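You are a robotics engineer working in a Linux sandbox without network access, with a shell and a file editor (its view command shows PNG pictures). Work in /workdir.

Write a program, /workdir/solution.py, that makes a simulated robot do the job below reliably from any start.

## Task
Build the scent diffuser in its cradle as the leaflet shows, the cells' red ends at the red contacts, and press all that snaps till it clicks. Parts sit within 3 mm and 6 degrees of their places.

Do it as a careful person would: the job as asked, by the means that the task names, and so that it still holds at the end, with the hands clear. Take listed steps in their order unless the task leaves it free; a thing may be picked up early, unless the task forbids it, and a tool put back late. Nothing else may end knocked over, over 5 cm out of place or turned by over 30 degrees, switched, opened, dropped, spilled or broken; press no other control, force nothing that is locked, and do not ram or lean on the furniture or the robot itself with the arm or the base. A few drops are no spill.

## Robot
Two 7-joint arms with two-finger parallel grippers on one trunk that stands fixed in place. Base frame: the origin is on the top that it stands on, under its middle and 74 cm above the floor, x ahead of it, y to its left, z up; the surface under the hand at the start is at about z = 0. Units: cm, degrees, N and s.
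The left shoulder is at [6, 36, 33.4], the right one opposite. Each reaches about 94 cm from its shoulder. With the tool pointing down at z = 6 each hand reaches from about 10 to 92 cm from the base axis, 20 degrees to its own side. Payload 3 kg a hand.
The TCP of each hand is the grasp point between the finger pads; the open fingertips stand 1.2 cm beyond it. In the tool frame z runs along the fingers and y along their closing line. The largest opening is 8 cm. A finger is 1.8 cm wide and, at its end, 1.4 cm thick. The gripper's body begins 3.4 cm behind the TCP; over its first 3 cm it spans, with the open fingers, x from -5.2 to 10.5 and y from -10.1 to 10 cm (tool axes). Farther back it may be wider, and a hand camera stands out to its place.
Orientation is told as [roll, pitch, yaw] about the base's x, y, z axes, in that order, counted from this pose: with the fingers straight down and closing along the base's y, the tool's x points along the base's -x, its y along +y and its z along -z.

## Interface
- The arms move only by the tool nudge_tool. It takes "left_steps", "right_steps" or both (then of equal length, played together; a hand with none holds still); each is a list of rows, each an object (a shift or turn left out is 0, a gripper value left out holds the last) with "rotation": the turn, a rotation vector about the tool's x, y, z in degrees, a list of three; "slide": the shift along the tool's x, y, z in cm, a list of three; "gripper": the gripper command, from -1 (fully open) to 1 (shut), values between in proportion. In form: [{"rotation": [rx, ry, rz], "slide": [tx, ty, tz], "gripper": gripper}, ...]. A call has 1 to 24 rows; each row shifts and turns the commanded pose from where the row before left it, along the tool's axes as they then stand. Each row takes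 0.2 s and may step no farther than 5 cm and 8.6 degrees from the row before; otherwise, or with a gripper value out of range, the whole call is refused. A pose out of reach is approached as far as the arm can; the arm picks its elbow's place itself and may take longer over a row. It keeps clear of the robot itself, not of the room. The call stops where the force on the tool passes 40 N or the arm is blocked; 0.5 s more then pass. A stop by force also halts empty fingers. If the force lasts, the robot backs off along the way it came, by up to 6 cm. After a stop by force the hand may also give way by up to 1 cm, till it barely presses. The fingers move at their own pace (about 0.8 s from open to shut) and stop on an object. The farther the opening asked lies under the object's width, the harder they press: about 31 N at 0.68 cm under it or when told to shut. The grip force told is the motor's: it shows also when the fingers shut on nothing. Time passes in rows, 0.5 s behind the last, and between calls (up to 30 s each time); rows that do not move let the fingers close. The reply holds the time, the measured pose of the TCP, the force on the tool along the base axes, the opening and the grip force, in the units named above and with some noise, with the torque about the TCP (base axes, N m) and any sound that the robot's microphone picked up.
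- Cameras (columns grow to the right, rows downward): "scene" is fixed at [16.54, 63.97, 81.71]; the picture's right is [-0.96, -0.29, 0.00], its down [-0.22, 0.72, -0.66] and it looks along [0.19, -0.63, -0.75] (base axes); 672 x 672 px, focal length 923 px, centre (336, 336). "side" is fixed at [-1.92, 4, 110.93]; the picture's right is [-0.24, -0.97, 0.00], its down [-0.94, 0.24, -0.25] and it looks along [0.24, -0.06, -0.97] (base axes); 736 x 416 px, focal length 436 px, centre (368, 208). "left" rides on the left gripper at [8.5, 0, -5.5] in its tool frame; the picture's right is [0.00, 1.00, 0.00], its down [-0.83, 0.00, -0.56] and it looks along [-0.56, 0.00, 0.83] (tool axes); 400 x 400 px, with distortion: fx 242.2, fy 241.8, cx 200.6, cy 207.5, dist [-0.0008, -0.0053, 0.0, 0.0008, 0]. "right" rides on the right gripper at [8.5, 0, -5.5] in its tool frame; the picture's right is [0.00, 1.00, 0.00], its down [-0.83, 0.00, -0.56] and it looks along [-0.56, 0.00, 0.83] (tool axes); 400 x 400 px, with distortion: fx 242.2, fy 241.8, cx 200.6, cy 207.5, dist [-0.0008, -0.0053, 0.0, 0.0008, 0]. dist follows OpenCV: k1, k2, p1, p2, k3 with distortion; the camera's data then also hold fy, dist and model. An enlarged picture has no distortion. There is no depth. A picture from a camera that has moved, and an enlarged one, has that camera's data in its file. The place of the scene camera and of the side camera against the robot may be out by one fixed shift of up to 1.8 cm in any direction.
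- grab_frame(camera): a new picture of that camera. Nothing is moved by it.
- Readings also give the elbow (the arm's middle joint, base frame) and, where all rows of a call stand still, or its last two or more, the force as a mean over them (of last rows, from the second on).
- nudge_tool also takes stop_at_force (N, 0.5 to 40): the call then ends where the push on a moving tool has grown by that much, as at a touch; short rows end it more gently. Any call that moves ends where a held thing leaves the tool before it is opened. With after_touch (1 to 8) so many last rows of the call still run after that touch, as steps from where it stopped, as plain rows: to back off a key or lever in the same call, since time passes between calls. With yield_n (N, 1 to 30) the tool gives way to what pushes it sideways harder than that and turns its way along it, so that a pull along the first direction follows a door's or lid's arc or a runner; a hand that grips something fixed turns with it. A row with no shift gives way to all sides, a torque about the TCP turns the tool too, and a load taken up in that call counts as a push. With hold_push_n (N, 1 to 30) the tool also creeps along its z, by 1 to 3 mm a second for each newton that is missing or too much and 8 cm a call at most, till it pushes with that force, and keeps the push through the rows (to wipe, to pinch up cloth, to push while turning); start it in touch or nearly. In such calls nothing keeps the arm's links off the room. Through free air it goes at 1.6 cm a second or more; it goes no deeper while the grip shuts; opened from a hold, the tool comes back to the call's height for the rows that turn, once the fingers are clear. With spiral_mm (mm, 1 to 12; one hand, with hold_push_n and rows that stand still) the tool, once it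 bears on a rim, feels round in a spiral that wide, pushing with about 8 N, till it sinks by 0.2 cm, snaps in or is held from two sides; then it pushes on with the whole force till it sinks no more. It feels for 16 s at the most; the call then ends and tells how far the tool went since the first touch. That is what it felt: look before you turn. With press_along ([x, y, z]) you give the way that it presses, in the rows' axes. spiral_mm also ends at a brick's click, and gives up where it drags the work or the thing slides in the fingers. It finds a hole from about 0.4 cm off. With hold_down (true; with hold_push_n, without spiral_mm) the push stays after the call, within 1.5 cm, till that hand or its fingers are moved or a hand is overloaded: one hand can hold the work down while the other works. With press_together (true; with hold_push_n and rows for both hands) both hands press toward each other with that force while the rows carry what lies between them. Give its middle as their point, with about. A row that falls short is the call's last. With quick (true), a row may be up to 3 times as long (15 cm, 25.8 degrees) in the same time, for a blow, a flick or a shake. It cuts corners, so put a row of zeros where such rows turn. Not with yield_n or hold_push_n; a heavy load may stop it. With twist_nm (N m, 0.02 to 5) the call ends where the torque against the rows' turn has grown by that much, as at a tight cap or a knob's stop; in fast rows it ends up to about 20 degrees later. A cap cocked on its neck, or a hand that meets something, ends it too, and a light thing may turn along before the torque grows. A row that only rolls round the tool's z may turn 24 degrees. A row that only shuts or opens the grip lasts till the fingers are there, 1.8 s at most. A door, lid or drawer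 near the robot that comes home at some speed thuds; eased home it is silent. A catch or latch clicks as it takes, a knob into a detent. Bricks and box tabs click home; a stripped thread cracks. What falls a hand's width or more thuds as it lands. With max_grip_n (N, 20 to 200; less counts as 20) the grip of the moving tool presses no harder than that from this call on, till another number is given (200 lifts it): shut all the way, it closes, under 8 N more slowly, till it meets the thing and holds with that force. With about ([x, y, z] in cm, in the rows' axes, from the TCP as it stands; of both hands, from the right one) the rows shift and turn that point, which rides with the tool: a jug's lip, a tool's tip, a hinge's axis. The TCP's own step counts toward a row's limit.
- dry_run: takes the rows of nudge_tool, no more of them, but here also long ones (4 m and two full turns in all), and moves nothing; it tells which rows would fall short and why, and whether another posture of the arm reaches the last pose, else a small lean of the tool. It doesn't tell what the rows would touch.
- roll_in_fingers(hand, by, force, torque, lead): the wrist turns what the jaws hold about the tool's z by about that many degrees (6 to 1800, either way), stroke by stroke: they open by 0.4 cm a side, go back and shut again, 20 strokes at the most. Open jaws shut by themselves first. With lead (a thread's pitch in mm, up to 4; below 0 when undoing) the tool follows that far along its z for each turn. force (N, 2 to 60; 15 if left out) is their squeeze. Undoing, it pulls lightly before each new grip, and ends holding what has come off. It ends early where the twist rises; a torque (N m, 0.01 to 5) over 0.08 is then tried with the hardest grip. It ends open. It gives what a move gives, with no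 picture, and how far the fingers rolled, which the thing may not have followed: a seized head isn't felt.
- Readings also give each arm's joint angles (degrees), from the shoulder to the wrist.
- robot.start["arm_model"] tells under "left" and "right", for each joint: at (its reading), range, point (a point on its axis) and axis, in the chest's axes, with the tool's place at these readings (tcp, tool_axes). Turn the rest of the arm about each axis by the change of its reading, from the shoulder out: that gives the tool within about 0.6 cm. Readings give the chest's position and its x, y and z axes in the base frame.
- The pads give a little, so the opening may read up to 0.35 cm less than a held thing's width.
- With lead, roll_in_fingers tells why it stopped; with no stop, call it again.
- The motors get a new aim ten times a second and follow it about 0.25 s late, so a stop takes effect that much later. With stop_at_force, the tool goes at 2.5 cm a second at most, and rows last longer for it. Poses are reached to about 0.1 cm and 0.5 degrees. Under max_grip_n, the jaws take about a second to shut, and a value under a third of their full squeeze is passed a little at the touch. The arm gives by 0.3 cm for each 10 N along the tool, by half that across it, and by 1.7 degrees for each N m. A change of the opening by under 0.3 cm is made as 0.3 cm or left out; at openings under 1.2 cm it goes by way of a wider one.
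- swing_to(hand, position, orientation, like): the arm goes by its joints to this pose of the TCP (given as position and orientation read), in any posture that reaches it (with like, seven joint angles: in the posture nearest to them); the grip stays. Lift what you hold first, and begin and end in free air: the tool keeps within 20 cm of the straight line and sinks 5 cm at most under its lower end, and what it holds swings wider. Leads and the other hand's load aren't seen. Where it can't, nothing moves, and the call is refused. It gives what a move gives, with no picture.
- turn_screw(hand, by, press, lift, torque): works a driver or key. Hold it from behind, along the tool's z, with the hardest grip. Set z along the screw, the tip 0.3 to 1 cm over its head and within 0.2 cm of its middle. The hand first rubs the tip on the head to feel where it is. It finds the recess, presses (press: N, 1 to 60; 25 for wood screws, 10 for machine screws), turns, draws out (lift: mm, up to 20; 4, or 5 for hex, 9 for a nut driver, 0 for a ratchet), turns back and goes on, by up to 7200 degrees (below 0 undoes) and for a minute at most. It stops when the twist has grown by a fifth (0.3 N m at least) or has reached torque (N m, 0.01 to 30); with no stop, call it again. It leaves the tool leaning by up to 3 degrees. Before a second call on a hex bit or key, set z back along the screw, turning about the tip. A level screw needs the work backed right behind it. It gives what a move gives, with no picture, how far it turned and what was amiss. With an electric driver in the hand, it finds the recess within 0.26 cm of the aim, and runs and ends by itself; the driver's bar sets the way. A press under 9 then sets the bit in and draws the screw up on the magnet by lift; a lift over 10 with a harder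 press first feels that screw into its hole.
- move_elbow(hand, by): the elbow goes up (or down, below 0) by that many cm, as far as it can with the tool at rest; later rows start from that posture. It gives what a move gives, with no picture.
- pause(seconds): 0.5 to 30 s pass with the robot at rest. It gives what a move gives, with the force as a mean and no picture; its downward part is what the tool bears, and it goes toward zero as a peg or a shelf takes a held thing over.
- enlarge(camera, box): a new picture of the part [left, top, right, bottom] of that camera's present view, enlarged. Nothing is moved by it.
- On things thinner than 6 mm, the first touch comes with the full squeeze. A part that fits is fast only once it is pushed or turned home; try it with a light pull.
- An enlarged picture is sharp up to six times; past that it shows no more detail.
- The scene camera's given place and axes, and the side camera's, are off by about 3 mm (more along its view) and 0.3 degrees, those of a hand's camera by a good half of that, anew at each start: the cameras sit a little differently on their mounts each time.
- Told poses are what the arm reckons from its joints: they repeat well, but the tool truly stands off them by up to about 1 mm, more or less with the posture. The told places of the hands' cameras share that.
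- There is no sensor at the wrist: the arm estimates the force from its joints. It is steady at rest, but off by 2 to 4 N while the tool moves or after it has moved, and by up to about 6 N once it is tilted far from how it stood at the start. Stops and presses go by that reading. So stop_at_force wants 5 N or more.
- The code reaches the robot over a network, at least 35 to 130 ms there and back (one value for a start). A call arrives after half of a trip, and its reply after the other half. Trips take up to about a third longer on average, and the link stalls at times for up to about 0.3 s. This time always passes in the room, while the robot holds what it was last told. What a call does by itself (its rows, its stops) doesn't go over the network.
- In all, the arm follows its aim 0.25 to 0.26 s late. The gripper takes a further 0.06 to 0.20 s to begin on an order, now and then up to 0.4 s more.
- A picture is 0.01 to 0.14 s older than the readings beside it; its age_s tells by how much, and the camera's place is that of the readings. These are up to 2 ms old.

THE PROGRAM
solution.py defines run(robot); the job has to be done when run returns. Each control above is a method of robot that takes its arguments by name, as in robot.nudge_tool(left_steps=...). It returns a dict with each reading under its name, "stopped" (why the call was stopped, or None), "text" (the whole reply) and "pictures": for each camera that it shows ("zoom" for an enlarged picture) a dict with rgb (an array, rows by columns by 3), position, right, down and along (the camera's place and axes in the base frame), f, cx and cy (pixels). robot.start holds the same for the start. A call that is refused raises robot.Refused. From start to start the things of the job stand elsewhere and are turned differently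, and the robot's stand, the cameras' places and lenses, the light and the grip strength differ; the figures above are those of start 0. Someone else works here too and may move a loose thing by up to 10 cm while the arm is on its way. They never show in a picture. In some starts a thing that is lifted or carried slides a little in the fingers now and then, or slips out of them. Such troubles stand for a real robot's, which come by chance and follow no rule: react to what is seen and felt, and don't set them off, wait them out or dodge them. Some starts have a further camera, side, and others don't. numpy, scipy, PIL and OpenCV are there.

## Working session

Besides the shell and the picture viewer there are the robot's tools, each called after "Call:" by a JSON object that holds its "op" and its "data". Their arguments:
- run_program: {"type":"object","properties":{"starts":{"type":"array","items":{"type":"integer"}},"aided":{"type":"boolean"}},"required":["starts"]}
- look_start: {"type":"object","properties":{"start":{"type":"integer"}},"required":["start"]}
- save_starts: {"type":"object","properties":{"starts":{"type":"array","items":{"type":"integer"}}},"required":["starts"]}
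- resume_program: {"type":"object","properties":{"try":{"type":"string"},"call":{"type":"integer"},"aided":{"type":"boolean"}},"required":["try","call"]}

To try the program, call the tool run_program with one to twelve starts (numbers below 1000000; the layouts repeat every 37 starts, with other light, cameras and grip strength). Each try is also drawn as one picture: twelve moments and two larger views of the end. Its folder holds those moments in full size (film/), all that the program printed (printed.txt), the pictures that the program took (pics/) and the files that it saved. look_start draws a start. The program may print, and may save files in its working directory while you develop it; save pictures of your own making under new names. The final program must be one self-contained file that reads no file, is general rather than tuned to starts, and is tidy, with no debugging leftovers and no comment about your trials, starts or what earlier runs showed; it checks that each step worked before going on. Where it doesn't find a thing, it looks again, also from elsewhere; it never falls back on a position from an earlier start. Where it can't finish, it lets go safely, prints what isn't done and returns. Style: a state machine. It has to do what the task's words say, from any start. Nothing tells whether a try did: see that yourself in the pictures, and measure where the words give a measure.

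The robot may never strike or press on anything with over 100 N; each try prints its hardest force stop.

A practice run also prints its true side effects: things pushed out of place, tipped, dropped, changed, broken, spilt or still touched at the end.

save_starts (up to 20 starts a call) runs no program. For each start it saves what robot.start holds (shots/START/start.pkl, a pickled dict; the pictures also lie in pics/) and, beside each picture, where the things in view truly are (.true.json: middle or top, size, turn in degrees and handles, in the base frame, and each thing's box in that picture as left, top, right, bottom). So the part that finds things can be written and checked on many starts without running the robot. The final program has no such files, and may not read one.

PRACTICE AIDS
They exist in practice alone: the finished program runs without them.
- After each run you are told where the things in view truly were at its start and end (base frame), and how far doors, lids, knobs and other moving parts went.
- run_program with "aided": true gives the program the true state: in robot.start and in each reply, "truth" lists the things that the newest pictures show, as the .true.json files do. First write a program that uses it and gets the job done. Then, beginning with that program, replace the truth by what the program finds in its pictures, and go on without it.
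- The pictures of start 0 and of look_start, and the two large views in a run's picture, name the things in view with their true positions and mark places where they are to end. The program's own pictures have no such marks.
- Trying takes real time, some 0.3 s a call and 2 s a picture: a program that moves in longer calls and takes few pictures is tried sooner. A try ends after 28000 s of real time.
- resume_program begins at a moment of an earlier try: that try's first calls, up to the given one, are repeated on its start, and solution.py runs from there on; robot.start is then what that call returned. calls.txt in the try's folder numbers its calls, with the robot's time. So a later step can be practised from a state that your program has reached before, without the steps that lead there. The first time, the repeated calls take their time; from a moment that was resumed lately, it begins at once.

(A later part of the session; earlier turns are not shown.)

Call:
{"op": "run_program", "data": {"starts": [131,153,112,135,1020,1009,1027,1019,1004,1002,1025,1033], "aided": true}}

```text
start 131: the program ran to its end; ended at 1531 s after 1588 calls; force stops 0; side effects: none; picture: runs/049_start131/film.png
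truly, at the start (base frame, cm): diffuser chassis middle [25.8, -19.2, 1.6], turned 172.0 degrees; small fan middle [19.4, -35.8, 0.5], turned 75.0 degrees; circuit board middle [29.9, -5.6, 1.4], turned 74.0 degrees; filter pad middle [28.8, -72.5, 0.5], turned 53.0 degrees; scented tube bundle middle [39.9, -68.6, 3.4], turned 111.0 degrees; fan retainer middle [44.6, -11.7, 0.5], turned -161.0 degrees; fan retainer middle [17.1, -11.1, 0.5], turned -17.0 degrees; battery cell middle [43.8, -21.4, 0.9], turned 20.0 degrees; battery cell middle [49.0, -22.1, 1.0], turned -100.0 degrees; diffuser cover middle [18.2, -60.7, 1.7], turned 93.0 degrees; battery hatch middle [53.0, -7.6, 0.8], turned 44.0 degrees; speed knob middle [48.4, -14.0, 0.8], turned 55.0 degrees; green key cap middle [46.5, -8.4, 0.6], turned -39.0 degrees; red key cap middle [39.4, -26.2, 0.6], turned -76.0 degrees; turret cup middle [37.9, -57.6, 1.7], turned 128.0 degrees; clear sleeve middle [50.2, -76.2, 2.8], turned -169.0 degrees
truly, at the end (base frame, cm): diffuser chassis middle [29.6, -36.0, 2.2], turned -90.0 degrees; small fan middle [29.6, -41.5, 2.6], turned 90.0 degrees; circuit board middle [29.6, -36.0, 4.0], turned -90.0 degrees; filter pad middle [29.5, -41.5, 4.9], turned -68.0 degrees; scented tube bundle middle [29.6, -41.6, 8.9], turned 126.0 degrees; battery cell middle [30.7, -30.4, 2.9], turned -90.0 degrees; battery cell middle [28.5, -30.4, 2.9], turned -90.0 degrees; diffuser cover middle [29.6, -36.0, 3.2], turned -90.0 degrees; battery hatch middle [29.6, -30.4, 4.8], turned 90.0 degrees; speed knob middle [30.4, -36.0, 5.3], turned 127.0 degrees; green key cap middle [28.3, -34.9, 5.1], turned 169.0 degrees; red key cap middle [28.3, -37.1, 5.1], turned -107.0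 degrees; turret cup middle [29.5, -41.5, 6.1], turned 54.0 degrees; clear sleeve middle [29.5, -41.5, 9.7], turned 110.0 degrees; vent cap middle [29.5, -41.5, 13.5], turned -19.0 degrees; open wedge tube middle [36.5, 62.7, 3.2], turned -90.0 degrees
The diffuser is built.

start 153: the program ran to its end; ended at 1551 s after 1577 calls; force stops 0; side effects: none; picture: runs/049_start153/film.png
truly, at the start (base frame, cm): diffuser chassis middle [29.9, -11.2, 1.6], turned -90.0 degrees; small fan middle [39.1, 4.3, 0.5], turned 174.0 degrees; circuit board middle [39.9, -10.7, 1.4], turned -95.0 degrees; filter pad middle [28.7, -55.0, 0.5], turned 47.0 degrees; scented tube bundle middle [39.7, -69.8, 3.4], turned 110.0 degrees; fan retainer middle [57.3, -7.9, 0.5], turned -89.0 degrees; fan retainer middle [37.2, -25.4, 0.5], turned 41.0 degrees; battery cell middle [44.0, -18.3, 0.7], turned 65.0 degrees; battery cell middle [43.9, -36.2, 0.7], turned -100.0 degrees; diffuser cover middle [22.9, -68.6, 1.7], turned -166.0 degrees; battery hatch middle [12.4, -19.8, 0.8], turned 135.0 degrees; speed knob middle [36.6, -16.8, 0.8], turned -24.0 degrees; green key cap middle [37.0, -43.2, 0.6], turned 32.0 degrees; red key cap middle [44.6, -41.4, 0.6], turned -82.0 degrees; turret cup middle [15.8, -53.8, 1.7], turned 76.0 degrees; clear sleeve middle [42.7, -58.0, 2.8], turned -90.0 degrees
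truly, at the end (base frame, cm): diffuser chassis middle [29.6, -36.0, 2.2], turned -90.0 degrees; small fan middle [29.6, -41.5, 2.6], turned 90.0 degrees; circuit board middle [29.6, -36.0, 4.0], turned -90.0 degrees; filter pad middle [29.6, -41.6, 4.9], turned -155.0 degrees; scented tube bundle middle [29.6, -41.6, 8.9], turned 126.0 degrees; fan retainer middle [31.2, -43.1, 3.6], turned 151.0 degrees; fan retainer middle [28.0, -39.9, 3.6], turned 11.0 degrees; battery cell middle [28.5, -30.4, 2.9], turned -89.0 degrees; battery cell middle [30.7, -30.4, 2.9], turned -90.0 degrees; diffuser cover middle [29.6, -36.0, 3.2], turned -90.0 degrees; battery hatch middle [29.6, -30.4, 4.8], turned 90.0 degrees; speed knob middle [30.4, -36.0, 5.3], turned 125.0 degrees; green key cap middle [28.3, -34.9, 5.1], turned -29.0 degrees; red key cap middle [28.3, -37.1, 5.1], turned -142.0 degrees; turret cup middle [29.5, -41.5, 6.1], turned 126.0 degrees; clear sleeve middle [29.5, -41.5, 9.7], turned -162.0 degrees
The diffuser is built.

start 112: the program ran to its end; ended at 1479 s after 1481 calls; force stops 0; side effects: none; picture: runs/049_start112/film.png
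truly, at the start (base frame, cm): diffuser chassis middle [18.2, -15.2, 1.6], turned 14.0 degrees; small fan middle [38.2, -41.3, 0.5], turned 14.0 degrees; circuit board middle [50.1, -23.3, 1.4], turned -69.0 degrees; filter pad middle [44.8, -69.8, 0.5], turned -24.0 degrees; scented tube bundle middle [29.8, -83.6, 3.4], turned 64.0 degrees; fan retainer middle [44.2, -46.9, 0.5], turned -12.0 degrees; fan retainer middle [32.3, -34.2, 0.5], turned 114.0 degrees; battery cell middle [33.6, -24.9, 0.7], turned -125.0 degrees; battery cell middle [45.6, -37.2, 0.7], turned -169.0 degrees; diffuser cover middle [12.0, -64.2, 1.7], turned -6.0 degrees; battery hatch middle [59.9, -14.6, 0.8], turned 32.0 degrees; speed knob middle [38.8, -52.4, 0.8], turned -37.0 degrees; green key cap middle [44.5, -13.4, 0.6], turned -141.0 degrees; red key cap middle [18.4, -47.8, 0.6], turned -83.0 degrees; turret cup middle [48.8, -52.7, 1.7], turned -91.0 degrees; clear sleeve middle [34.9, -68.1, 2.8], turned 90.0 degrees
truly, at the end (base frame, cm): diffuser chassis middle [29.6, -46.0, 2.2], turned -90.0 degrees; small fan middle [29.6, -51.6, 2.6], turned 0.0 degrees; circuit board middle [29.6, -46.1, 4.0], turned -90.0 degrees; filter pad middle [29.5, -51.5, 4.9], turned -64.0 degrees; scented tube bundle middle [29.6, -51.6, 8.9], turned 54.0 degrees; battery cell middle [30.7, -40.4, 2.9], turned -90.0 degrees; battery cell middle [28.5, -40.4, 2.9], turned -90.0 degrees; diffuser cover middle [29.6, -46.0, 3.2], turned -90.0 degrees; battery hatch middle [29.6, -40.4, 4.8], turned -90.0 degrees; speed knob middle [30.4, -46.1, 5.3], turned -9.0 degrees; green key cap middle [28.3, -45.0, 5.1], turned 100.0 degrees; red key cap middle [28.3, -47.2, 5.1], turned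 -104.0 degrees; turret cup middle [29.6, -51.5, 6.1], turned -162.0 degrees; clear sleeve middle [29.6, -51.5, 9.7], turned 138.0 degrees; vent cap middle [29.6, -51.5, 13.5], turned -162.0 degrees
The diffuser is built.

start 135: the program ran to its end; ended at 1550 s after 1547 calls; force stops 0; side effects: none; picture: runs/049_start135/film.png
truly, at the start (base frame, cm): diffuser chassis middle [11.3, 23.0, 1.6], turned -171.0 degrees; small fan middle [30.3, 31.3, 0.5], turned -167.0 degrees; circuit board middle [24.4, 46.0, 1.4], turned -169.0 degrees; filter pad middle [56.8, -23.9, 0.5], turned 93.0 degrees; scented tube bundle middle [40.6, -22.6, 3.4], turned 98.0 degrees; fan retainer middle [20.7, -1.5, 0.5], turned 103.0 degrees; fan retainer middle [23.0, 12.0, 0.5], turned 95.0 degrees; battery cell middle [39.9, 18.8, 0.7], turned 149.0 degrees; battery cell middle [40.5, 9.6, 0.7], turned -77.0 degrees; diffuser cover middle [14.5, -10.2, 1.7], turned 159.0 degrees; battery hatch middle [40.3, 39.0, 0.8], turned 103.0 degrees; speed knob middle [41.6, 24.4, 0.8], turned -129.0 degrees; green key cap middle [53.7, -5.6, 0.6], turned 21.0 degrees; red key cap middle [30.6, 18.9, 0.6], turned -17.0 degrees; turret cup middle [28.8, -39.8, 1.7], turned -166.0 degrees; clear sleeve middle [43.6, -4.1, 2.8], turned -41.0 degrees
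truly, at the end (base frame, cm): diffuser chassis middle [29.5, 4.1, 2.2], turned -90.0 degrees; small fan middle [29.5, -1.4, 2.6], turned 90.0 degrees; circuit board middle [29.5, 4.0, 4.0], turned -90.0 degrees; filter pad middle [29.5, -1.5, 4.9], turned -176.0 degrees; scented tube bundle middle [29.5, -1.4, 8.9], turned -91.0 degrees; battery cell middle [28.4, 9.7, 2.9], turned -90.0 degrees; battery cell middle [30.6, 9.7, 3.0], turned -90.0 degrees; diffuser cover middle [29.5, 4.1, 3.2], turned -90.0 degrees; battery hatch middle [29.5, 9.7, 4.8], turned 90.0 degrees; speed knob middle [30.3, 4.0, 5.3], turned 20.0 degrees; turret cup middle [29.5, -1.4, 6.1], turned -90.0 degrees; clear sleeve middle [29.5, -1.4, 9.7], turned -85.0 degrees; vent cap middle [29.5, -1.4, 13.5], turned -162.0 degrees
The diffuser is built.

start 1020: the program ran to its end; ended at 1812 s after 1712 calls; force stops 0; side effects: none; picture: runs/049_start1020/film.png
truly, at the start (base frame, cm): diffuser chassis middle [26.0, 29.6, 1.6], turned 54.0 degrees; small fan middle [42.3, 22.5, 0.5], turned 140.0 degrees; circuit board middle [22.5, 49.0, 1.4], turned -24.0 degrees; filter pad middle [52.2, -3.7, 0.5], turned 8.0 degrees; scented tube bundle middle [40.8, -18.5, 3.4], turned 93.0 degrees; fan retainer middle [36.1, 24.3, 0.5], turned 40.0 degrees; fan retainer middle [19.3, 11.9, 0.5], turned 29.0 degrees; battery cell middle [41.2, 36.8, 0.7], turned -29.0 degrees; battery cell middle [51.6, 29.0, 1.4], turned -90.0 degrees; diffuser cover middle [30.0, -19.1, 1.7], turned -113.0 degrees; battery hatch middle [49.0, 43.4, 0.8], turned -153.0 degrees; speed knob middle [32.3, 44.1, 0.8], turned 127.0 degrees; green key cap middle [25.8, 1.5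, 0.6], turned 101.0 degrees; red key cap middle [31.2, -1.3, 0.6], turned 137.0 degrees; turret cup middle [50.7, 21.7, 1.7], turned 174.0 degrees; clear sleeve middle [47.9, 5.3, 2.8], turned -108.0 degrees
truly, at the end (base frame, cm): diffuser chassis middle [29.5, 14.0, 2.2], turned -90.0 degrees; small fan middle [29.5, 8.5, 2.6], turned 90.0 degrees; circuit board middle [29.5, 14.0, 4.0], turned -90.0 degrees; filter pad middle [29.5, 8.5, 4.9], turned 2.0 degrees; scented tube bundle middle [29.6, 8.4, 8.9], turned 126.0 degrees; fan retainer middle [31.1, 6.9, 3.6], turned 131.0 degrees; battery cell middle [30.6, 19.6, 2.9], turned -90.0 degrees; battery cell middle [28.4, 19.6, 2.9], turned -90.0 degrees; diffuser cover middle [29.5, 14.0, 3.2], turned -90.0 degrees; battery hatch middle [29.6, 19.6, 4.8], turned -90.0 degrees; speed knob middle [30.3, 14.0, 5.3], turned 112.0 degrees; green key cap middle [28.2, 15.1, 5.1], turned 147.0 degrees; red key cap middle [28.2, 12.9, 5.1], turned 122.0 degrees; turret cup middle [29.5, 8.5, 6.1], turned 126.0 degrees; clear sleeve middle [29.5, 8.5, 9.7], turned 171.0 degrees; vent cap middle [29.5, 8.5, 13.5], turned 126.0 degrees
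The diffuser is built.

start 1009: the program ran to its end; ended at 1865 s after 1647 calls; force stops 0; side effects: none; picture: runs/049_start1009/film.png
truly, at the start (base frame, cm): diffuser chassis middle [19.3, 5.2, 1.6], turned -55.0 degrees; small fan middle [46.7, 16.3, 0.5], turned -97.0 degrees; circuit board middle [49.5, 6.2, 1.4], turned -125.0 degrees; filter pad middle [50.4, -44.9, 0.5], turned 61.0 degrees; scented tube bundle middle [43.3, -58.2, 3.4], turned 96.0 degrees; fan retainer middle [19.0, -19.7, 0.5], turned -44.0 degrees; fan retainer middle [53.9, -35.6, 0.5], turned -157.0 degrees; battery cell middle [34.7, -7.9, 0.7], turned -118.0 degrees; battery cell middle [41.8, -4.3, 0.7], turned -6.0 degrees; diffuser cover middle [23.3, -56.2, 1.7], turned 126.0 degrees; battery hatch middle [37.3, -21.7, 0.8], turned -167.0 degrees; speed knob middle [48.8, -61.3, 0.8], turned 2.0 degrees; green key cap middle [20.2, -28.5, 0.6], turned 106.0 degrees; red key cap middle [27.2, -40.1, 0.6], turned -6.0 degrees; turret cup middle [29.6, -74.4, 1.7], turned 123.0 degrees; clear sleeve middle [50.0, -21.4, 2.8], turned -89.0 degrees
truly, at the end (base frame, cm): diffuser chassis middle [29.6, -26.0, 2.2], turned -90.0 degrees; small fan middle [29.6, -31.5, 2.6], turned 0.0 degrees; circuit board middle [29.6, -26.1, 4.0], turned -90.0 degrees; filter pad middle [29.6, -31.6, 4.9], turned -154.0 degrees; scented tube bundle middle [29.6, -31.6, 8.9], turned 126.0 degrees; battery cell middle [30.7, -20.4, 2.9], turned -90.0 degrees; battery cell middle [28.5, -20.4, 2.9], turned -89.0 degrees; diffuser cover middle [29.6, -26.0, 3.2], turned -90.0 degrees; battery hatch middle [29.6, -20.4, 4.8], turned -90.0 degrees; speed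 knob middle [30.4, -26.1, 5.3], turned 17.0 degrees; green key cap middle [28.3, -25.0, 5.1], turned 76.0 degrees; red key cap middle [28.3, -27.2, 5.1], turned 99.0 degrees; turret cup middle [29.6, -31.5, 6.1], turned -162.0 degrees; clear sleeve middle [29.6, -31.5, 9.7], turned 179.0 degrees; vent cap middle [29.6, -31.5, 13.5], turned 126.0 degrees
The diffuser is built.

start 1027: the program ran to its end; ended at 1303 s after 1365 calls; force stops 0; side effects: none; picture: runs/049_start1027/film.png
truly, at the start (base frame, cm): diffuser chassis middle [33.1, 49.2, 1.6], turned 37.0 degrees; small fan middle [16.8, 2.4, 0.5], turned 179.0 degrees; circuit board middle [39.6, 33.6, 1.4], turned -103.0 degrees; filter pad middle [13.2, -25.2, 0.5], turned -117.0 degrees; scented tube bundle middle [27.5, -25.1, 3.4], turned 118.0 degrees; fan retainer middle [60.2, 35.0, 0.5], turned 139.0 degrees; fan retainer middle [38.8, 17.5, 0.5], turned 81.0 degrees; battery cell middle [40.2, 11.9, 0.7], turned -169.0 degrees; battery cell middle [35.6, 26.9, 0.7], turned 147.0 degrees; diffuser cover middle [17.2, -10.0, 1.7], turned 147.0 degrees; battery hatch middle [19.4, 32.8, 0.8], turned -39.0 degrees; speed knob middle [36.8, -7.7, 0.8], turned 176.0 degrees; green key cap middle [34.4, 18.7, 0.6], turned 168.0 degrees; red key cap middle [33.2, 13.9, 0.6], turned 121.0 degrees; turret cup middle [32.7, -1.7, 1.7], turned -94.0 degrees; clear sleeve middle [49.5, -26.6, 2.8], turned -155.0 degrees
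truly, at the end (base frame, cm): diffuser chassis middle [24.5, 9.1, 2.2], turned -90.0 degrees; small fan middle [24.5, 3.6, 2.6], turned -90.0 degrees; circuit board middle [24.5, 9.1, 4.0], turned -90.0 degrees; filter pad middle [24.4, 3.5, 4.9], turned 2.0 degrees; scented tube bundle middle [24.5, 3.4, 8.9], turned 126.0 degrees; fan retainer middle [22.9, 5.2, 3.6], turned 43.0 degrees; fan retainer middle [26.1, 2.0, 3.6], turned 81.0 degrees; battery cell middle [25.6, 14.7, 2.9], turned -90.0 degrees; battery cell middle [23.4, 14.7, 2.9], turned -90.0 degrees; diffuser cover middle [24.5, 9.1, 3.2], turned -90.0 degrees; battery hatch middle [24.5, 14.7, 4.8], turned -90.0 degrees; speed knob middle [25.3, 9.1, 5.3], turned -95.0 degrees; green key cap middle [23.2, 10.2, 5.1], turned 92.0 degrees; red key cap middle [23.2, 8.0, 5.1], turned 14.0 degrees; turret cup middle [24.5, 3.6, 6.1], turned -163.0 degrees; clear sleeve middle [24.5, 3.6, 9.7], turned -76.0 degrees
The diffuser is built.

start 1019: the program ran to its end; ended at 1800 s after 1717 calls; force stops 0; side effects: none; picture: runs/049_start1019/film.png
truly, at the start (base frame, cm): diffuser chassis middle [25.8, -19.2, 1.6], turned 172.0 degrees; small fan middle [19.4, -35.8, 0.5], turned 75.0 degrees; circuit board middle [29.9, -5.6, 1.4], turned 74.0 degrees; filter pad middle [28.8, -72.5, 0.5], turned 53.0 degrees; scented tube bundle middle [39.9, -68.6, 3.4], turned 111.0 degrees; fan retainer middle [44.6, -11.7, 0.5], turned -161.0 degrees; fan retainer middle [17.1, -11.1, 0.5], turned -17.0 degrees; battery cell middle [43.8, -21.4, 0.9], turned 20.0 degrees; battery cell middle [49.0, -22.1, 1.0], turned -100.0 degrees; diffuser cover middle [18.2, -60.7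, 1.7], turned 93.0 degrees; battery hatch middle [53.0, -7.6, 0.8], turned 44.0 degrees; speed knob middle [48.4, -14.0, 0.8], turned 55.0 degrees; green key cap middle [46.5, -8.4, 0.6], turned -39.0 degrees; red key cap middle [39.4, -26.2, 0.6], turned -76.0 degrees; turret cup middle [37.9, -57.6, 1.7], turned 128.0 degrees; clear sleeve middle [50.2, -76.2, 2.8], turned -169.0 degrees
truly, at the end (base frame, cm): diffuser chassis middle [29.6, -36.0, 2.2], turned -90.0 degrees; small fan middle [29.6, -41.5, 2.6], turned 90.0 degrees; circuit board middle [29.6, -36.0, 4.0], turned -90.0 degrees; filter pad middle [28.8, -72.5, 0.5], turned 53.0 degrees; scented tube bundle middle [39.9, -68.6, 3.4], turned 111.0 degrees; battery cell middle [30.7, -30.4, 2.9], turned -90.0 degrees; battery cell middle [28.5, -30.4, 2.9], turned -90.0 degrees; diffuser cover middle [29.6, -36.0, 3.2], turned -90.0 degrees; battery hatch middle [29.6, -30.4, 4.8], turned 90.0 degrees; speed knob middle [48.4, -14.0, 0.8], turned 55.0 degrees; green key cap middle [46.5, -8.4, 0.6], turned -39.0 degrees; red key cap middle [31.1, -9.7, 0.7], turned 149.0 degrees; turret cup middle [37.9, -57.6, 1.7], turned 128.0 degrees; clear sleeve middle [50.2, -76.2, 2.8], turned -169.0 degrees; vent cap middle [49.5, -41.0, 1.0], turned 26.0 degrees; open wedge tube middle [36.5, 62.7, 3.2], turned -90.0 degrees
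Not done: red key cap, green key cap, speed knob, filter pad, turret cup, tube bundle, clear sleeve, vent cap

start 1004: the program ran to its end; ended at 1877 s after 1949 calls; force stops 0; side effects: none; picture: runs/049_start1004/film.png
truly, at the start (base frame, cm): diffuser chassis middle [29.9, -11.2, 1.6], turned -90.0 degrees; small fan middle [39.1, 4.3, 0.5], turned 174.0 degrees; circuit board middle [39.9, -10.7, 1.4], turned -95.0 degrees; filter pad middle [28.7, -55.0, 0.5], turned 47.0 degrees; scented tube bundle middle [39.7, -69.8, 3.4], turned 110.0 degrees; fan retainer middle [57.3, -7.9, 0.5], turned -89.0 degrees; fan retainer middle [37.2, -25.4, 0.5], turned 41.0 degrees; battery cell middle [44.0, -18.3, 0.7], turned 65.0 degrees; battery cell middle [43.9, -36.2, 0.7], turned -100.0 degrees; diffuser cover middle [22.9, -68.6, 1.7], turned -166.0 degrees; battery hatch middle [12.4, -19.8, 0.8], turned 135.0 degrees; speed knob middle [36.6, -16.8, 0.8], turned -24.0 degrees; green key cap middle [37.0, -43.2, 0.6], turned 32.0 degrees; red key cap middle [44.6, -41.4, 0.6], turned -82.0 degrees; turret cup middle [15.8, -53.8, 1.7], turned 76.0 degrees; clear sleeve middle [42.7, -58.0, 2.8], turned -90.0 degrees
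truly, at the end (base frame, cm): diffuser chassis middle [29.6, -36.0, 2.2], turned -90.0 degrees; small fan middle [29.6, -41.5, 2.6], turned 90.0 degrees; circuit board middle [29.6, -36.0, 4.0], turned -90.0 degrees; filter pad middle [29.5, -41.6, 4.9], turned 47.0 degrees; scented tube bundle middle [29.7, -41.6, 8.9], turned 126.0 degrees; fan retainer middle [31.2, -43.1, 3.6], turned 151.0 degrees; fan retainer middle [28.0, -39.9, 3.6], turned 11.0 degrees; battery cell middle [28.5, -30.4, 2.9], turned -90.0 degrees; battery cell middle [30.7, -30.4, 2.9], turned -89.0 degrees; diffuser cover middle [29.6, -36.0, 3.2], turned -90.0 degrees; battery hatch middle [29.5, -30.4, 4.8], turned 91.0 degrees; speed knob middle [30.4, -36.0, 5.3], turned 47.0 degrees; green key cap middle [28.3, -34.9, 5.1], turned -29.0 degrees; red key cap middle [28.3, -37.1, 5.1], turned -112.0 degrees; turret cup middle [29.6, -41.5, 6.1], turned 126.0 degrees; clear sleeve middle [29.6, -41.5, 9.7], turned -174.0 degrees
The diffuser is built.

start 1002: the program ran to its end; ended at 1356 s after 1474 calls; force stops 0; side effects: none; picture: runs/049_start1002/film.png
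truly, at the start (base frame, cm): diffuser chassis middle [21.4, -19.1, 1.6], turned -148.0 degrees; small fan middle [37.8, -30.2, 0.5], turned -146.0 degrees; circuit board middle [46.2, -24.1, 1.4], turned 41.0 degrees; filter pad middle [43.7, -47.3, 0.5], turned 65.0 degrees; scented tube bundle middle [43.8, -81.0, 3.4], turned 80.0 degrees; fan retainer middle [38.2, -51.5, 0.5], turned -98.0 degrees; fan retainer middle [33.0, -11.2, 0.5], turned 11.0 degrees; battery cell middle [37.8, -39.2, 0.7], turned 111.0 degrees; battery cell middle [48.2, -37.3, 0.7], turned -42.0 degrees; diffuser cover middle [16.1, -67.8, 1.7], turned -114.0 degrees; battery hatch middle [16.6, -49.7, 0.8], turned -156.0 degrees; speed knob middle [52.2, -47.4, 0.8], turned -73.0 degrees; green key cap middle [28.7, -30.6, 0.6], turned -139.0 degrees; red key cap middle [51.9, -54.3, 0.6], turned -9.0 degrees; turret cup middle [57.8, -79.1, 1.7], turned -90.0 degrees; clear sleeve middle [21.8, -83.7, 2.8], turned 55.0 degrees
truly, at the end (base frame, cm): diffuser chassis middle [29.6, -46.0, 2.2], turned -90.0 degrees; small fan middle [29.6, -51.5, 2.6], turned -180.0 degrees; circuit board middle [29.6, -46.0, 4.0], turned -90.0 degrees; filter pad middle [29.5, -51.6, 4.9], turned 49.0 degrees; scented tube bundle middle [29.5, -51.6, 8.9], turned 53.0 degrees; fan retainer middle [31.2, -53.1, 3.6], turned 71.0 degrees; battery cell middle [30.7, -40.4, 2.9], turned -90.0 degrees; battery cell middle [28.5, -40.4, 2.9], turned -90.0 degrees; diffuser cover middle [29.6, -46.0, 3.2], turned -90.0 degrees; battery hatch middle [29.6, -40.4, 4.8], turned -90.0 degrees; speed knob middle [30.4, -46.0, 5.3], turned 137.0 degrees; green key cap middle [28.3, -44.9, 5.1], turned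 146.0 degrees; red key cap middle [28.3, -47.1, 5.1], turned 170.0 degrees; turret cup middle [29.6, -51.5, 6.1], turned 54.0 degrees; clear sleeve middle [29.6, -51.5, 9.7], turned 176.0 degrees; vent cap middle [29.6, -51.5, 13.5], turned 54.0 degrees
The diffuser is built.

start 1025: the program ran to its end; ended at 1607 s after 1550 calls; force stops 0; side effects: none; picture: runs/049_start1025/film.png
truly, at the start (base frame, cm): diffuser chassis middle [17.7, -18.0, 1.6], turned -33.0 degrees; small fan middle [49.8, -48.3, 0.5], turned -134.0 degrees; circuit board middle [46.0, -7.4, 1.4], turned -144.0 degrees; filter pad middle [31.4, -54.1, 0.5], turned 22.0 degrees; scented tube bundle middle [50.2, -63.6, 3.4], turned 84.0 degrees; fan retainer middle [36.4, -16.7, 0.5], turned -152.0 degrees; fan retainer middle [42.8, -35.3, 0.5], turned -72.0 degrees; battery cell middle [33.9, -10.7, 0.7], turned 111.0 degrees; battery cell middle [55.8, -7.6, 0.7], turned 88.0 degrees; diffuser cover middle [16.8, -57.5, 1.7], turned -57.0 degrees; battery hatch middle [25.9, -4.8, 0.8], turned 126.0 degrees; speed knob middle [20.1, -28.8, 0.8], turned -53.0 degrees; green key cap middle [47.1, -68.5, 0.6], turned 132.0 degrees; red key cap middle [51.5, -54.5, 0.6], turned -130.0 degrees; turret cup middle [42.6, -75.9, 1.7], turned -20.0 degrees; clear sleeve middle [40.4, -29.6, 2.8], turned -83.0 degrees
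truly, at the end (base frame, cm): diffuser chassis middle [29.6, -36.0, 2.2], turned -90.0 degrees; small fan middle [29.5, -41.5, 2.6], turned 90.0 degrees; circuit board middle [29.5, -36.1, 4.0], turned -90.0 degrees; filter pad middle [29.6, -41.5, 4.9], turned -41.0 degrees; scented tube bundle middle [29.5, -41.5, 8.9], turned 54.0 degrees; fan retainer middle [31.2, -43.1, 3.6], turned 118.0 degrees; fan retainer middle [28.0, -39.9, 3.6], turned -43.0 degrees; battery cell middle [30.7, -30.4, 2.9], turned -90.0 degrees; battery cell middle [28.5, -30.4, 2.9], turned -90.0 degrees; diffuser cover middle [29.6, -36.0, 3.2], turned -90.0 degrees; battery hatch middle [29.6, -30.4, 4.8], turned 90.0 degrees; speed knob middle [30.3, -36.1, 5.3], turned 7.0 degrees; green key cap middle [28.2, -35.0, 5.1], turned 177.0 degrees; red key cap middle [28.2, -37.2, 5.1], turned 49.0 degrees; turret cup middle [29.5, -41.5, 6.1], turned -91.0 degrees; clear sleeve middle [29.5, -41.5, 9.7], turned -24.0 degrees
The diffuser is built.

start 1033: the program ran to its end; ended at 1313 s after 1319 calls; force stops 0; side effects: none; picture: runs/049_start1033/film.png
truly, at the start (base frame, cm): diffuser chassis middle [19.7, 29.7, 1.6], turned 68.0 degrees; small fan middle [46.5, 2.4, 0.5], turned 108.0 degrees; circuit board middle [41.7, 48.9, 1.4], turned 77.0 degrees; filter pad middle [19.5, 1.8, 0.5], turned -36.0 degrees; scented tube bundle middle [38.2, -31.6, 3.4], turned 71.0 degrees; fan retainer middle [18.3, 7.6, 0.5], turned -114.0 degrees; fan retainer middle [37.3, 30.8, 0.5], turned 103.0 degrees; battery cell middle [43.5, 18.8, 0.7], turned -51.0 degrees; battery cell middle [42.4, 25.6, 0.7], turned 171.0 degrees; diffuser cover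 middle [15.9, -15.4, 1.7], turned -34.0 degrees; battery hatch middle [35.3, 19.5, 0.8], turned -70.0 degrees; speed knob middle [57.6, 28.5, 0.8], turned 88.0 degrees; green key cap middle [20.4, 12.0, 0.6], turned 9.0 degrees; red key cap middle [33.3, 30.5, 0.6], turned 69.0 degrees; turret cup middle [38.5, 6.6, 1.7], turned -133.0 degrees; clear sleeve middle [40.7, -21.7, 2.8], turned 24.0 degrees
truly, at the end (base frame, cm): diffuser chassis middle [29.5, 4.0, 2.2], turned -90.0 degrees; small fan middle [29.5, -1.5, 2.6], turned 90.0 degrees; circuit board middle [29.5, 4.0, 4.0], turned -89.0 degrees; filter pad middle [29.5, -1.5, 4.9], turned -57.0 degrees; scented tube bundle middle [29.5, -1.5, 8.9], turned -17.0 degrees; fan retainer middle [27.9, 0.1, 3.6], turned -136.0 degrees; battery cell middle [28.4, 9.6, 2.9], turned -90.0 degrees; battery cell middle [30.6, 9.6, 2.9], turned -89.0 degrees; diffuser cover middle [29.5, 4.0, 3.2], turned -90.0 degrees; battery hatch middle [29.5, 9.6, 4.8], turned -90.0 degrees; speed knob middle [30.3, 4.0, 5.3], turned -31.0 degrees; green key cap middle [28.2, 5.1, 5.1], turned 100.0 degrees; red key cap middle [28.2, 2.9, 5.1], turned -65.0 degrees; turret cup middle [29.5, -1.5, 6.1], turned -18.0 degrees; clear sleeve middle [29.5, -1.5, 9.7], turned -78.0 degrees; vent cap middle [29.5, -1.5, 13.5], turned -18.0 degrees
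The diffuser is built.
```

```bash
cd /workdir && python dev/dig.py 049 | cut -c1-175
```

```text
##### /workdir/runs/049_start1002
8hatc ~ moved #668 grasp battery hatch [ 16.6 -49.7 0.8] y-156.0 t0 -> [ 15. -50.8 0.8] y-149.0 t0
15slee TRIAL [-0.01] [37.6 -5.28 2.8 ] y-89 t180
15slee TRIAL [-0.01, 0.12] [34. -5.29 2.8 ] y-94 t0
16cap END todo 0 call 1474 t 1356 real 2373
##### /workdir/runs/049_start1004
1fan ~ slid #148 t162.4 (held 7.7s) carry [-0.39 -0.05 0.93] -> [-0.6 -0. 1.4] [ 29.7 -41.4 5.6] y90.0 t4 w3.87 tcp[ 29.66 -41.4 7.12]
7cove ~ slid #548 t512.3 (held 8.7s) set_down [ 4.98 -0.05 0.58] -> [ 5.83 -3.27 20.57] [ 44.2 -29.5 1.9] y-146.0 t1 w1.11 tcp[ 47.41 -23.67 22.48]
7cove !! set_down: the hand was stopped on its way call 548 t 512 [47.41,-23.67,22.48] w1.11
8hatc ~ slid #689 t660.3 (held 4.7s) carry [ 0.46 -0. 1.26] -> [-1.68 -1.65 8.08] [ 18. -21.3 0.8] y115.0 t0 w0.0 tcp[ 22.17 -21.97 8.08]
8hatc !! carry: the hand was stopped on its way call 689 t 660 [22.17,-21.97,8.08] w0.0
8hatc ~ slid #771 t760.9 (held 8.4s) carry [ 0.34 -0.01 1.39] -> [0.41 0.02 1.91] [ 29.6 -30.3 6.6] y91.0 t3 w2.67 tcp[ 29.66 -30.27 8.55]
11knob ~ moved #910 approach speed knob [ 36.6 -16.8 0.8] y-24.0 t0 -> [ 36.1 -11.3 0.8] y-27.0 t0
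11knob !! approach: the speed knob is not where it was call 911 t 894 [36.42,-16.85,5.72] w8.01 | 077_knob_approach_at s0.01 s0.01 n182
11knob found 1/1 in 0s knob(36,-11)0.30
12pad ~ slid #1069 t1065.7 (held 6.7s) set_down [-0.54 -0.04 1.08] -> [-0.52 -3.48 6.48] [ 41.6 -30.5 0.5] y116.0 t0 w0.0 tcp[ 41.46 -26.9 6.93]
12pad !! set_down: the hand was stopped on its way call 1069 t 1066 [41.46,-26.9,6.93] w0.0
14bund ~ slid #1273 t1266.4 (held 2.7s) carry [-1.29 -0.12 3.09] -> [-9.29 -2.14 9.45] [ 43.9 -73.3 2. ] y50.0 t90 w0.0 tcp[ 39.62 -69.86 14.25]
14bund !! carry: the hand was stopped on its way call 1273 t 1266 [39.62,-69.86,14.25] w0.0
14bund ~ slid #1275 t1268.6 (held 4.9s) recover [-9.29 -2.14 9.45] -> [-9.14 -2.51 9.59] [ 43.6 -73.6 1.9] y50.0 t90 w4.65 tcp[ 39.61 -69.86 14.22]
15slee !! carry: the hand was stopped on its way call 1534 t 1498 [49.06,-47.03,8.74] w2.25
15slee TRIAL [-0.02] [37.56 5.31 2.8 ] y-66 t180
15slee TRIAL [-0.02, 0.12] [37.46 5.41 2.8 ] y-79 t0
16cap END todo 0 call 1949 t 1877 real 2823
##### /workdir/runs/049_start1009
0chas ~ slid #104 t118.6 (held 25.5s) insert [-0.51 0.05 -0.14] -> [-0.56 -0.14 0.03] [ 29.5 -26. 2.2] y-90.0 t0 w6.54 tcp[ 29.64 -25.44 2.23]
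5cell ~ moved #398 approach cell [34.7 -7.9 0.7] y-118.0 t0 -> [32.5 -4.2 0.7] y-67.0 t111
5cell ~ moved #399 approach cell [32.5 -4.2 0.7] y-67.0 t111 -> [32.2 -2.4 0.7] y-55.0 t164
   ...
5cell !! approach: the cell is not where it was call 402 t 455 [34.69,-7.83,5.56] w8.01 | 038_cell_approach_at s0.01 s0.01 n184
5cell found 1/1 in 0s cell(32,1)0.48
10cap !! approach: no way to the place call 796 t 898 [22.01,70.43,44.01] w7.98 | meet the robot's body; short by 1.5 cm and 0.0 degrees
10cap !! approach: no way to the place call 804 t 911 [22.01,70.43,44.01] w7.98 | meet the robot's body; short by 1.7 cm and 0.0 degrees
10cap !! grasp: the fingers didn't get round the part call 820 t 958 [20.44,-26.49,6.15] w7.98
15slee TRIAL [0.09] [-33.31 15.97 2.8 ] y176 t0
15slee ~ slid #1366 t1558.9 (held 7.3s) carry [ 0.14 -0.01 2.57] -> [4.42 1.91 9.73] [45.9 1.6 3.4] y105.0 t0 w4.51 tcp[45.49 -3.22 13.12]
15slee !! carry: the hand was stopped on its way call 1366 t 1559 [45.49,-3.22,13.12] w4.51
15slee TRIAL [0.11] [-27.61 16.27 2.8 ] y-165 t0
16cap END todo 0 call 1647 t 1865 real 2854
##### /workdir/runs/049_start1019
0chas plan fan right cost 2.6 at [ 19.53 -35.72 1.68] yaw -16 lean 46 final False EARLY call 51
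2reta ~ moved #233 grasp fan retainer [ 44.6 -11.7 0.5] y-161.0 t0 -> [42.3 -7. 0.5] y-141.0 t0
2reta !! grasp: the fingers didn't get the part call 243 t 251 [44.64,-11.62,5.68] w7.95
9cap ~ slid #852 t866.9 (held 4.9s) carry [0.28 0.04 0.8 ] -> [11.27 -1.98 4.34] [ 39.6 -26. 0.7] y-37.0 t86 w0.0 tcp[ 35.2 -34.58 8.24]
9cap !! carry: the hand was stopped on its way call 852 t 867 [35.2,-34.58,8.24] w0.0
9cap !! approach: the red key cap is not where it was call 912 t 946 [39.74,-25.91,5.36] w8.0 | 070_cap_approach_at s0.25 s0.25 n141
9cap found 1/1 in 0s cap(40,-26)0.31
9cap ~ slid #1018 t1060.3 (held 11.6s) set_down [0.37 0.02 0.9 ] -> [0.57 0.06 1.08] [ 35.2 -13.8 0.7] y-23.0 t86 w3.36 tcp[ 34.83 -14.34 1.73]
9cap ~ slid #1048 t1088.3 (held 9.7s) set_down [0.22 0.01 1.04] -> [ 0.57 -0.01 1.15] [ 31.6 -10.1 0.7] y-19.0 t85 w3.36 tcp[ 31.28 -10.72 1.78]
9cap !! align: the part has slid in the fingers call 1076 t 1117 [28.02,-37.44,8.73] w1.25 | 079_cap_align_held s0.48 n s0.48 n96
9cap ~ slid #1083 t1123.9 (held 17.1s) set_down [ 0.23 -0.02 1.03] -> [0.2 0.34 5.78] [ 34.6 -14.4 0.7] y99.0 t86 w0.0 tcp[ 34.04 -14.8 6.45]
9cap !! set_down: the hand was stopped on its way call 1083 t 1124 [34.04,-14.8,6.45] w0.0
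9cap !! approach: the red key cap is not where it was call 1141 t 1200 [34.58,-14.2,5.23] w8.0 | 081_cap_approach_at s0.25 s0.25 n141
9cap found 1/1 in 0s cap(35,-14)0.32
9cap !! approach: the red key cap is not where it was call 1220 t 1284 [34.51,-14.29,5.3] w8.0 | 082_cap_approach_at s0.24 s0.24 n143
9cap found 1/1 in 0s cap(35,-14)0.32
9cap !! approach: the red key cap is not where it was call 1299 t 1365 [34.64,-14.36,5.23] w8.0 | 083_cap_approach_at s0.25 s0.25 n142
9cap found 1/1 in 0s cap(35,-14)0.25
9cap !! approach: the red key cap is not where it was call 1378 t 1450 [34.52,-14.09,5.24] w8.0 | 084_cap_approach_at s0.24 s0.24 n141
9cap found 1/1 in 0s cap(34,-14)0.35
  ......
9cap found 1/1 in 0s cap(31,-10)0.37
9cap !! approach: the red key cap is not where it was call 1634 t 1710 [31.06,-9.68,5.32] w8.0 | 098_cap_approach_at s0.27 s0.27 n143
9cap found 1/1 in 0s cap(31,-10)0.28
9cap !! approach: the red key cap is not where it was call 1712 t 1790 [31.02,-9.78,5.33] w8.0 | 099_cap_approach_at s0.28 s0.28 n141
9cap END todo 8 call 1717 t 1800 real 2601
##### /workdir/runs/049_start1020
0chas ~ slid #95 t112.1 (held 14.7s) align [0.58 0.01 0.02] -> [ 1.43 -0.19 3.1 ] [29.8 14. 2.5] y-89.0 t7 w4.73 tcp[29.62 14.5 5.88]
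0chas !! align: the hand was stopped over the work call 95 t 112 [29.62,14.5,5.88] w4.73
0chas PERCH chassis s0.45 at [29.8 13.99 2.57] y-89 t8 true ['[29.8 14. 2.5] y-89.0 t7']
0chas !! check: the part doesn't sit right call 262 t 347 [29.64,14.48,7.75] w7.96 | 010_chassis_check_seat s0. s0.59 n1302
0chas PERCH chassis s0.44 at [29.79 14.05 2.51] y-89 t8 true ['[29.8 14. 2.5] y-89.0 t7']
1fan ~ moved #447 approach fan [42.3 22.5 0.5] y140.0 t0 -> [42.9 16.4 0.5] y138.0 t0
1fan ~ moved #450 approach fan [42.9 16.4 0.5] y138.0 t0 -> [43. 15.3 0.5] y139.0 t0
1fan ~ moved #451 approach fan [43. 15.3 0.5] y139.0 t0 -> [43. 14.5 0.5] y140.0 t0
1fan !! approach: the fan is not where it was call 451 t 592 [42.45,22.48,5.17] w7.99 | 017_fan_approach_at s0.02 s0.02 n296
1fan found 1/1 in 0s fan(43,15)0.52
12pad ~ moved #1217 grasp filter pad [52.2 -3.7 0.5] y8.0 t0 -> [51.7 -4.7 0.5] y18.0 t0
15slee TRIAL [0.11] [16.31 12.5 2.8 ] y165 t0
16cap END todo 0 call 1712 t 1812 real 2915
##### /workdir/runs/049_start1025
8hatc ~ moved #662 grasp battery hatch [25.9 -4.8 0.8] y126.0 t0 -> [ 25.3 -10.3 0.8] y124.0 t0
8hatc !! grasp: the fingers didn't get the part call 669 t 662 [25.99,-4.77,5.92] w8.01
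11knob !! grasp: the fingers didn't get round the part call 902 t 931 [20.35,-26.85,6.39] w7.99 | 077_knob_approach_at s0.47 s0.47 n178
11knob !! grasp: the fingers didn't get round the part call 913 t 951 [21.08,-27.04,6.31] w7.99
15slee TRIAL [0.12] [-32.7 12.47 2.8 ] y176 t0
16cap END todo 0 call 1550 t 1607 real 2534
##### /workdir/runs/049_start1027
3reta ~ moved #251 grasp fan retainer [60.2 35. 0.5] y139.0 t0 -> [57.3 35.8 0.5] y133.0 t1
6cell ~ slid #449 t439.3 (held 6.5s) carry [ 0.01 -0. 0.95] -> [-0.22 0.08 0.94] [23.4 14.5 6.3] y-90.0 t0 w1.29 tcp[23.47 14.28 7.24]
10cap ~ slid #761 t729.9 (held 24.0s) insert [-0.02 -0.11 0.69] -> [-0.02 0.18 0.67] [23.1 10.2 5.1] y93.0 t0 w2.08 tcp[23.28 10.22 5.77]
12pad !! approach: no way to the place call 823 t 793 [22.06,70.45,43.99] w7.99 | meet the other arm; short by 1.5 cm and 0.0 degrees
12pad !! grasp: the fingers didn't get round the part call 841 t 817 [13.35,-25.03,6.26] w7.99 | 079_pad_approach_at s0.63 s0.63 n208
12pad !! approach: no way to the place call 864 t 841 [22.69,70.18,44.48] w7.99 | meet the robot's body; short by 0.9 cm and 0.0 degrees
12pad ~ moved #882 grasp filter pad [ 13.2 -25.2 0.5] y-117.0 t0 -> [ 14.3 -25.3 0.5] y-118.0 t0
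12pad ~ slid #907 t891.9 (held 20.6s) set_down [-0.74 -0.05 0.72] -> [-0.95 0.06 0.93] [ 41.1 -42.1 0.5] y168.0 t0 w6.01 tcp[ 41.35 -42.09 1.81]
15slee TRIAL [0.101] [36.73 30.86 2.8 ] y-10 t0
16cap END todo 0 call 1365 t 1303 real 2398
##### /workdir/runs/049_start1033
0chas !! approach: no way to the place call 59 t 67 [22.12,-70.34,44.04] w8.01 | meet the robot's body; short by 1.6 cm and 0.0 degrees
0chas ~ moved #79 grasp chassis [19.7 29.7 1.6] y68.0 t0 -> [18.6 30.9 1.6] y84.0 t0
0chas !! set_down: it found no way there; nothing moved call 109 t 126 [21.97,-70.57,43.82] w5.74 | meet the other arm; short by 9.6 cm and 0.0 degrees; another
13cup ~ slid #958 t965.0 (held 7.1s) carry [ 0.24 -0.02 -0.11] -> [-0.01 0.05 -0.1 ] [34. -1.8 9.1] y-18.0 t1 w5.38 tcp[33.96 -1.82 9. ]
15slee TRIAL [0.1] [41.01 26.78 2.8 ] y-33 t0
16cap END todo 0 call 1319 t 1313 real 2399
##### /workdir/runs/049_start112
9cap ~ moved #696 grasp red key cap [ 18.4 -47.8 0.6] y-83.0 t0 -> [ 17.8 -49.7 0.6] y-87.0 t2
11knob !! align: the part has slid in the fingers call 828 t 848 [30.3,-45.92,7.65] w1.79 | 080_knob_align_held s0.62 s0.62 n89
11knob ~ slid #842 t862.2 (held 24.1s) set_down [-0.52 0. 0.84] -> [-0.45 -0.04 1.43] [ 41.9 -13.5 0.8] y51.0 t0 w3.9 tcp[ 42.25 -12.76 2.06]
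15slee TRIAL [-0.01] [23.18 8.95 2.8 ] y-50 t180
15slee TRIAL [-0.01, 0.1] [40.69 -8.54 2.8 ] y-122 t0
16cap END todo 0 call 1481 t 1479 real 2467
##### /workdir/runs/049_start131
0chas plan fan right cost 3.0 at [ 19.43 -35.76 1.68] yaw -15 lean 46 final False EARLY call 51
2reta TRUE fan retainer [7.19 1.59 3. ] y168 t0 NOCLICK
15slee TRIAL [-0.02] [40.84 19.62 2.8 ] y-92 t180
15slee TRIAL [-0.02, 0.14] [40.76 16.12 2.8 ] y-119 t0
15slee ~ slid #1524 t1477.8 (held 35.3s) insert [-1.08 0.03 2.65] -> [-0.83 -0.02 2.72] [ 29.5 -41.5 9.7] y110.0 t0 w6.26 tcp[ 29.73 -41.54 12.54]
16cap END todo 0 call 1588 t 1531 real 2511
##### /workdir/runs/049_start135
0chas ~ slid #111 t141.0 (held 8.2s) carry [ 0.53 0. -0.15] -> [0.61 0.04 0.12] [39.5 4.1 10.5] y-90.0 t0 w5.71 tcp[39.54 4.71 10.62]
1fan ~ moved #149 approach fan [30.3 31.3 0.5] y-167.0 t0 -> [30.2 31.9 0.5] y-167.0 t0
1fan ~ moved #150 approach fan [30.2 31.9 0.5] y-167.0 t0 -> [29.6 34.1 0.5] y-172.0 t0
   ...
1fan !! approach: the fan is not where it was call 153 t 168 [30.37,31.41,5.23] w7.99 | 012_fan_approach_at s0.20 s0.20 n297
1fan ~ moved #154 recover fan [28.7 37.1 0.5] y-175.0 t0 -> [27.9 40.3 0.5] y-173.0 t0
1fan found 1/1 in 0s fan(28,40)0.42
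4boar ~ slid #428 t461.5 (held 17.6s) set_down [-0.15 -0.08 0.38] -> [-0.28 -0.14 0.6 ] [55.9 43.4 1.4] y105.0 t0 w5.2 tcp[56.03 43.46 2.06]
6cell ~ slid #633 t664.0 (held 4.2s) carry [-0.22 0.04 0.88] -> [-1.5 0.72 5.86] [36.1 16.2 0.7] y-174.0 t3 w0.0 tcp[34.97 15.04 6.57]
6cell !! carry: the hand was stopped on its way call 633 t 664 [34.97,15.04,6.57] w0.0
15slee TRIAL [0.12] [ 2.26 16.21 2.8 ] y16 t0
16cap END todo 0 call 1547 t 1550 real 2595
##### /workdir/runs/049_start153
15slee TRIAL [-0.03] [37.44 5.55 2.8 ] y-76 t180
15slee TRIAL [0.12] [37.13 5.65 2.8 ] y-57 t0
16cap END todo 0 call 1577 t 1551 real 2537
```

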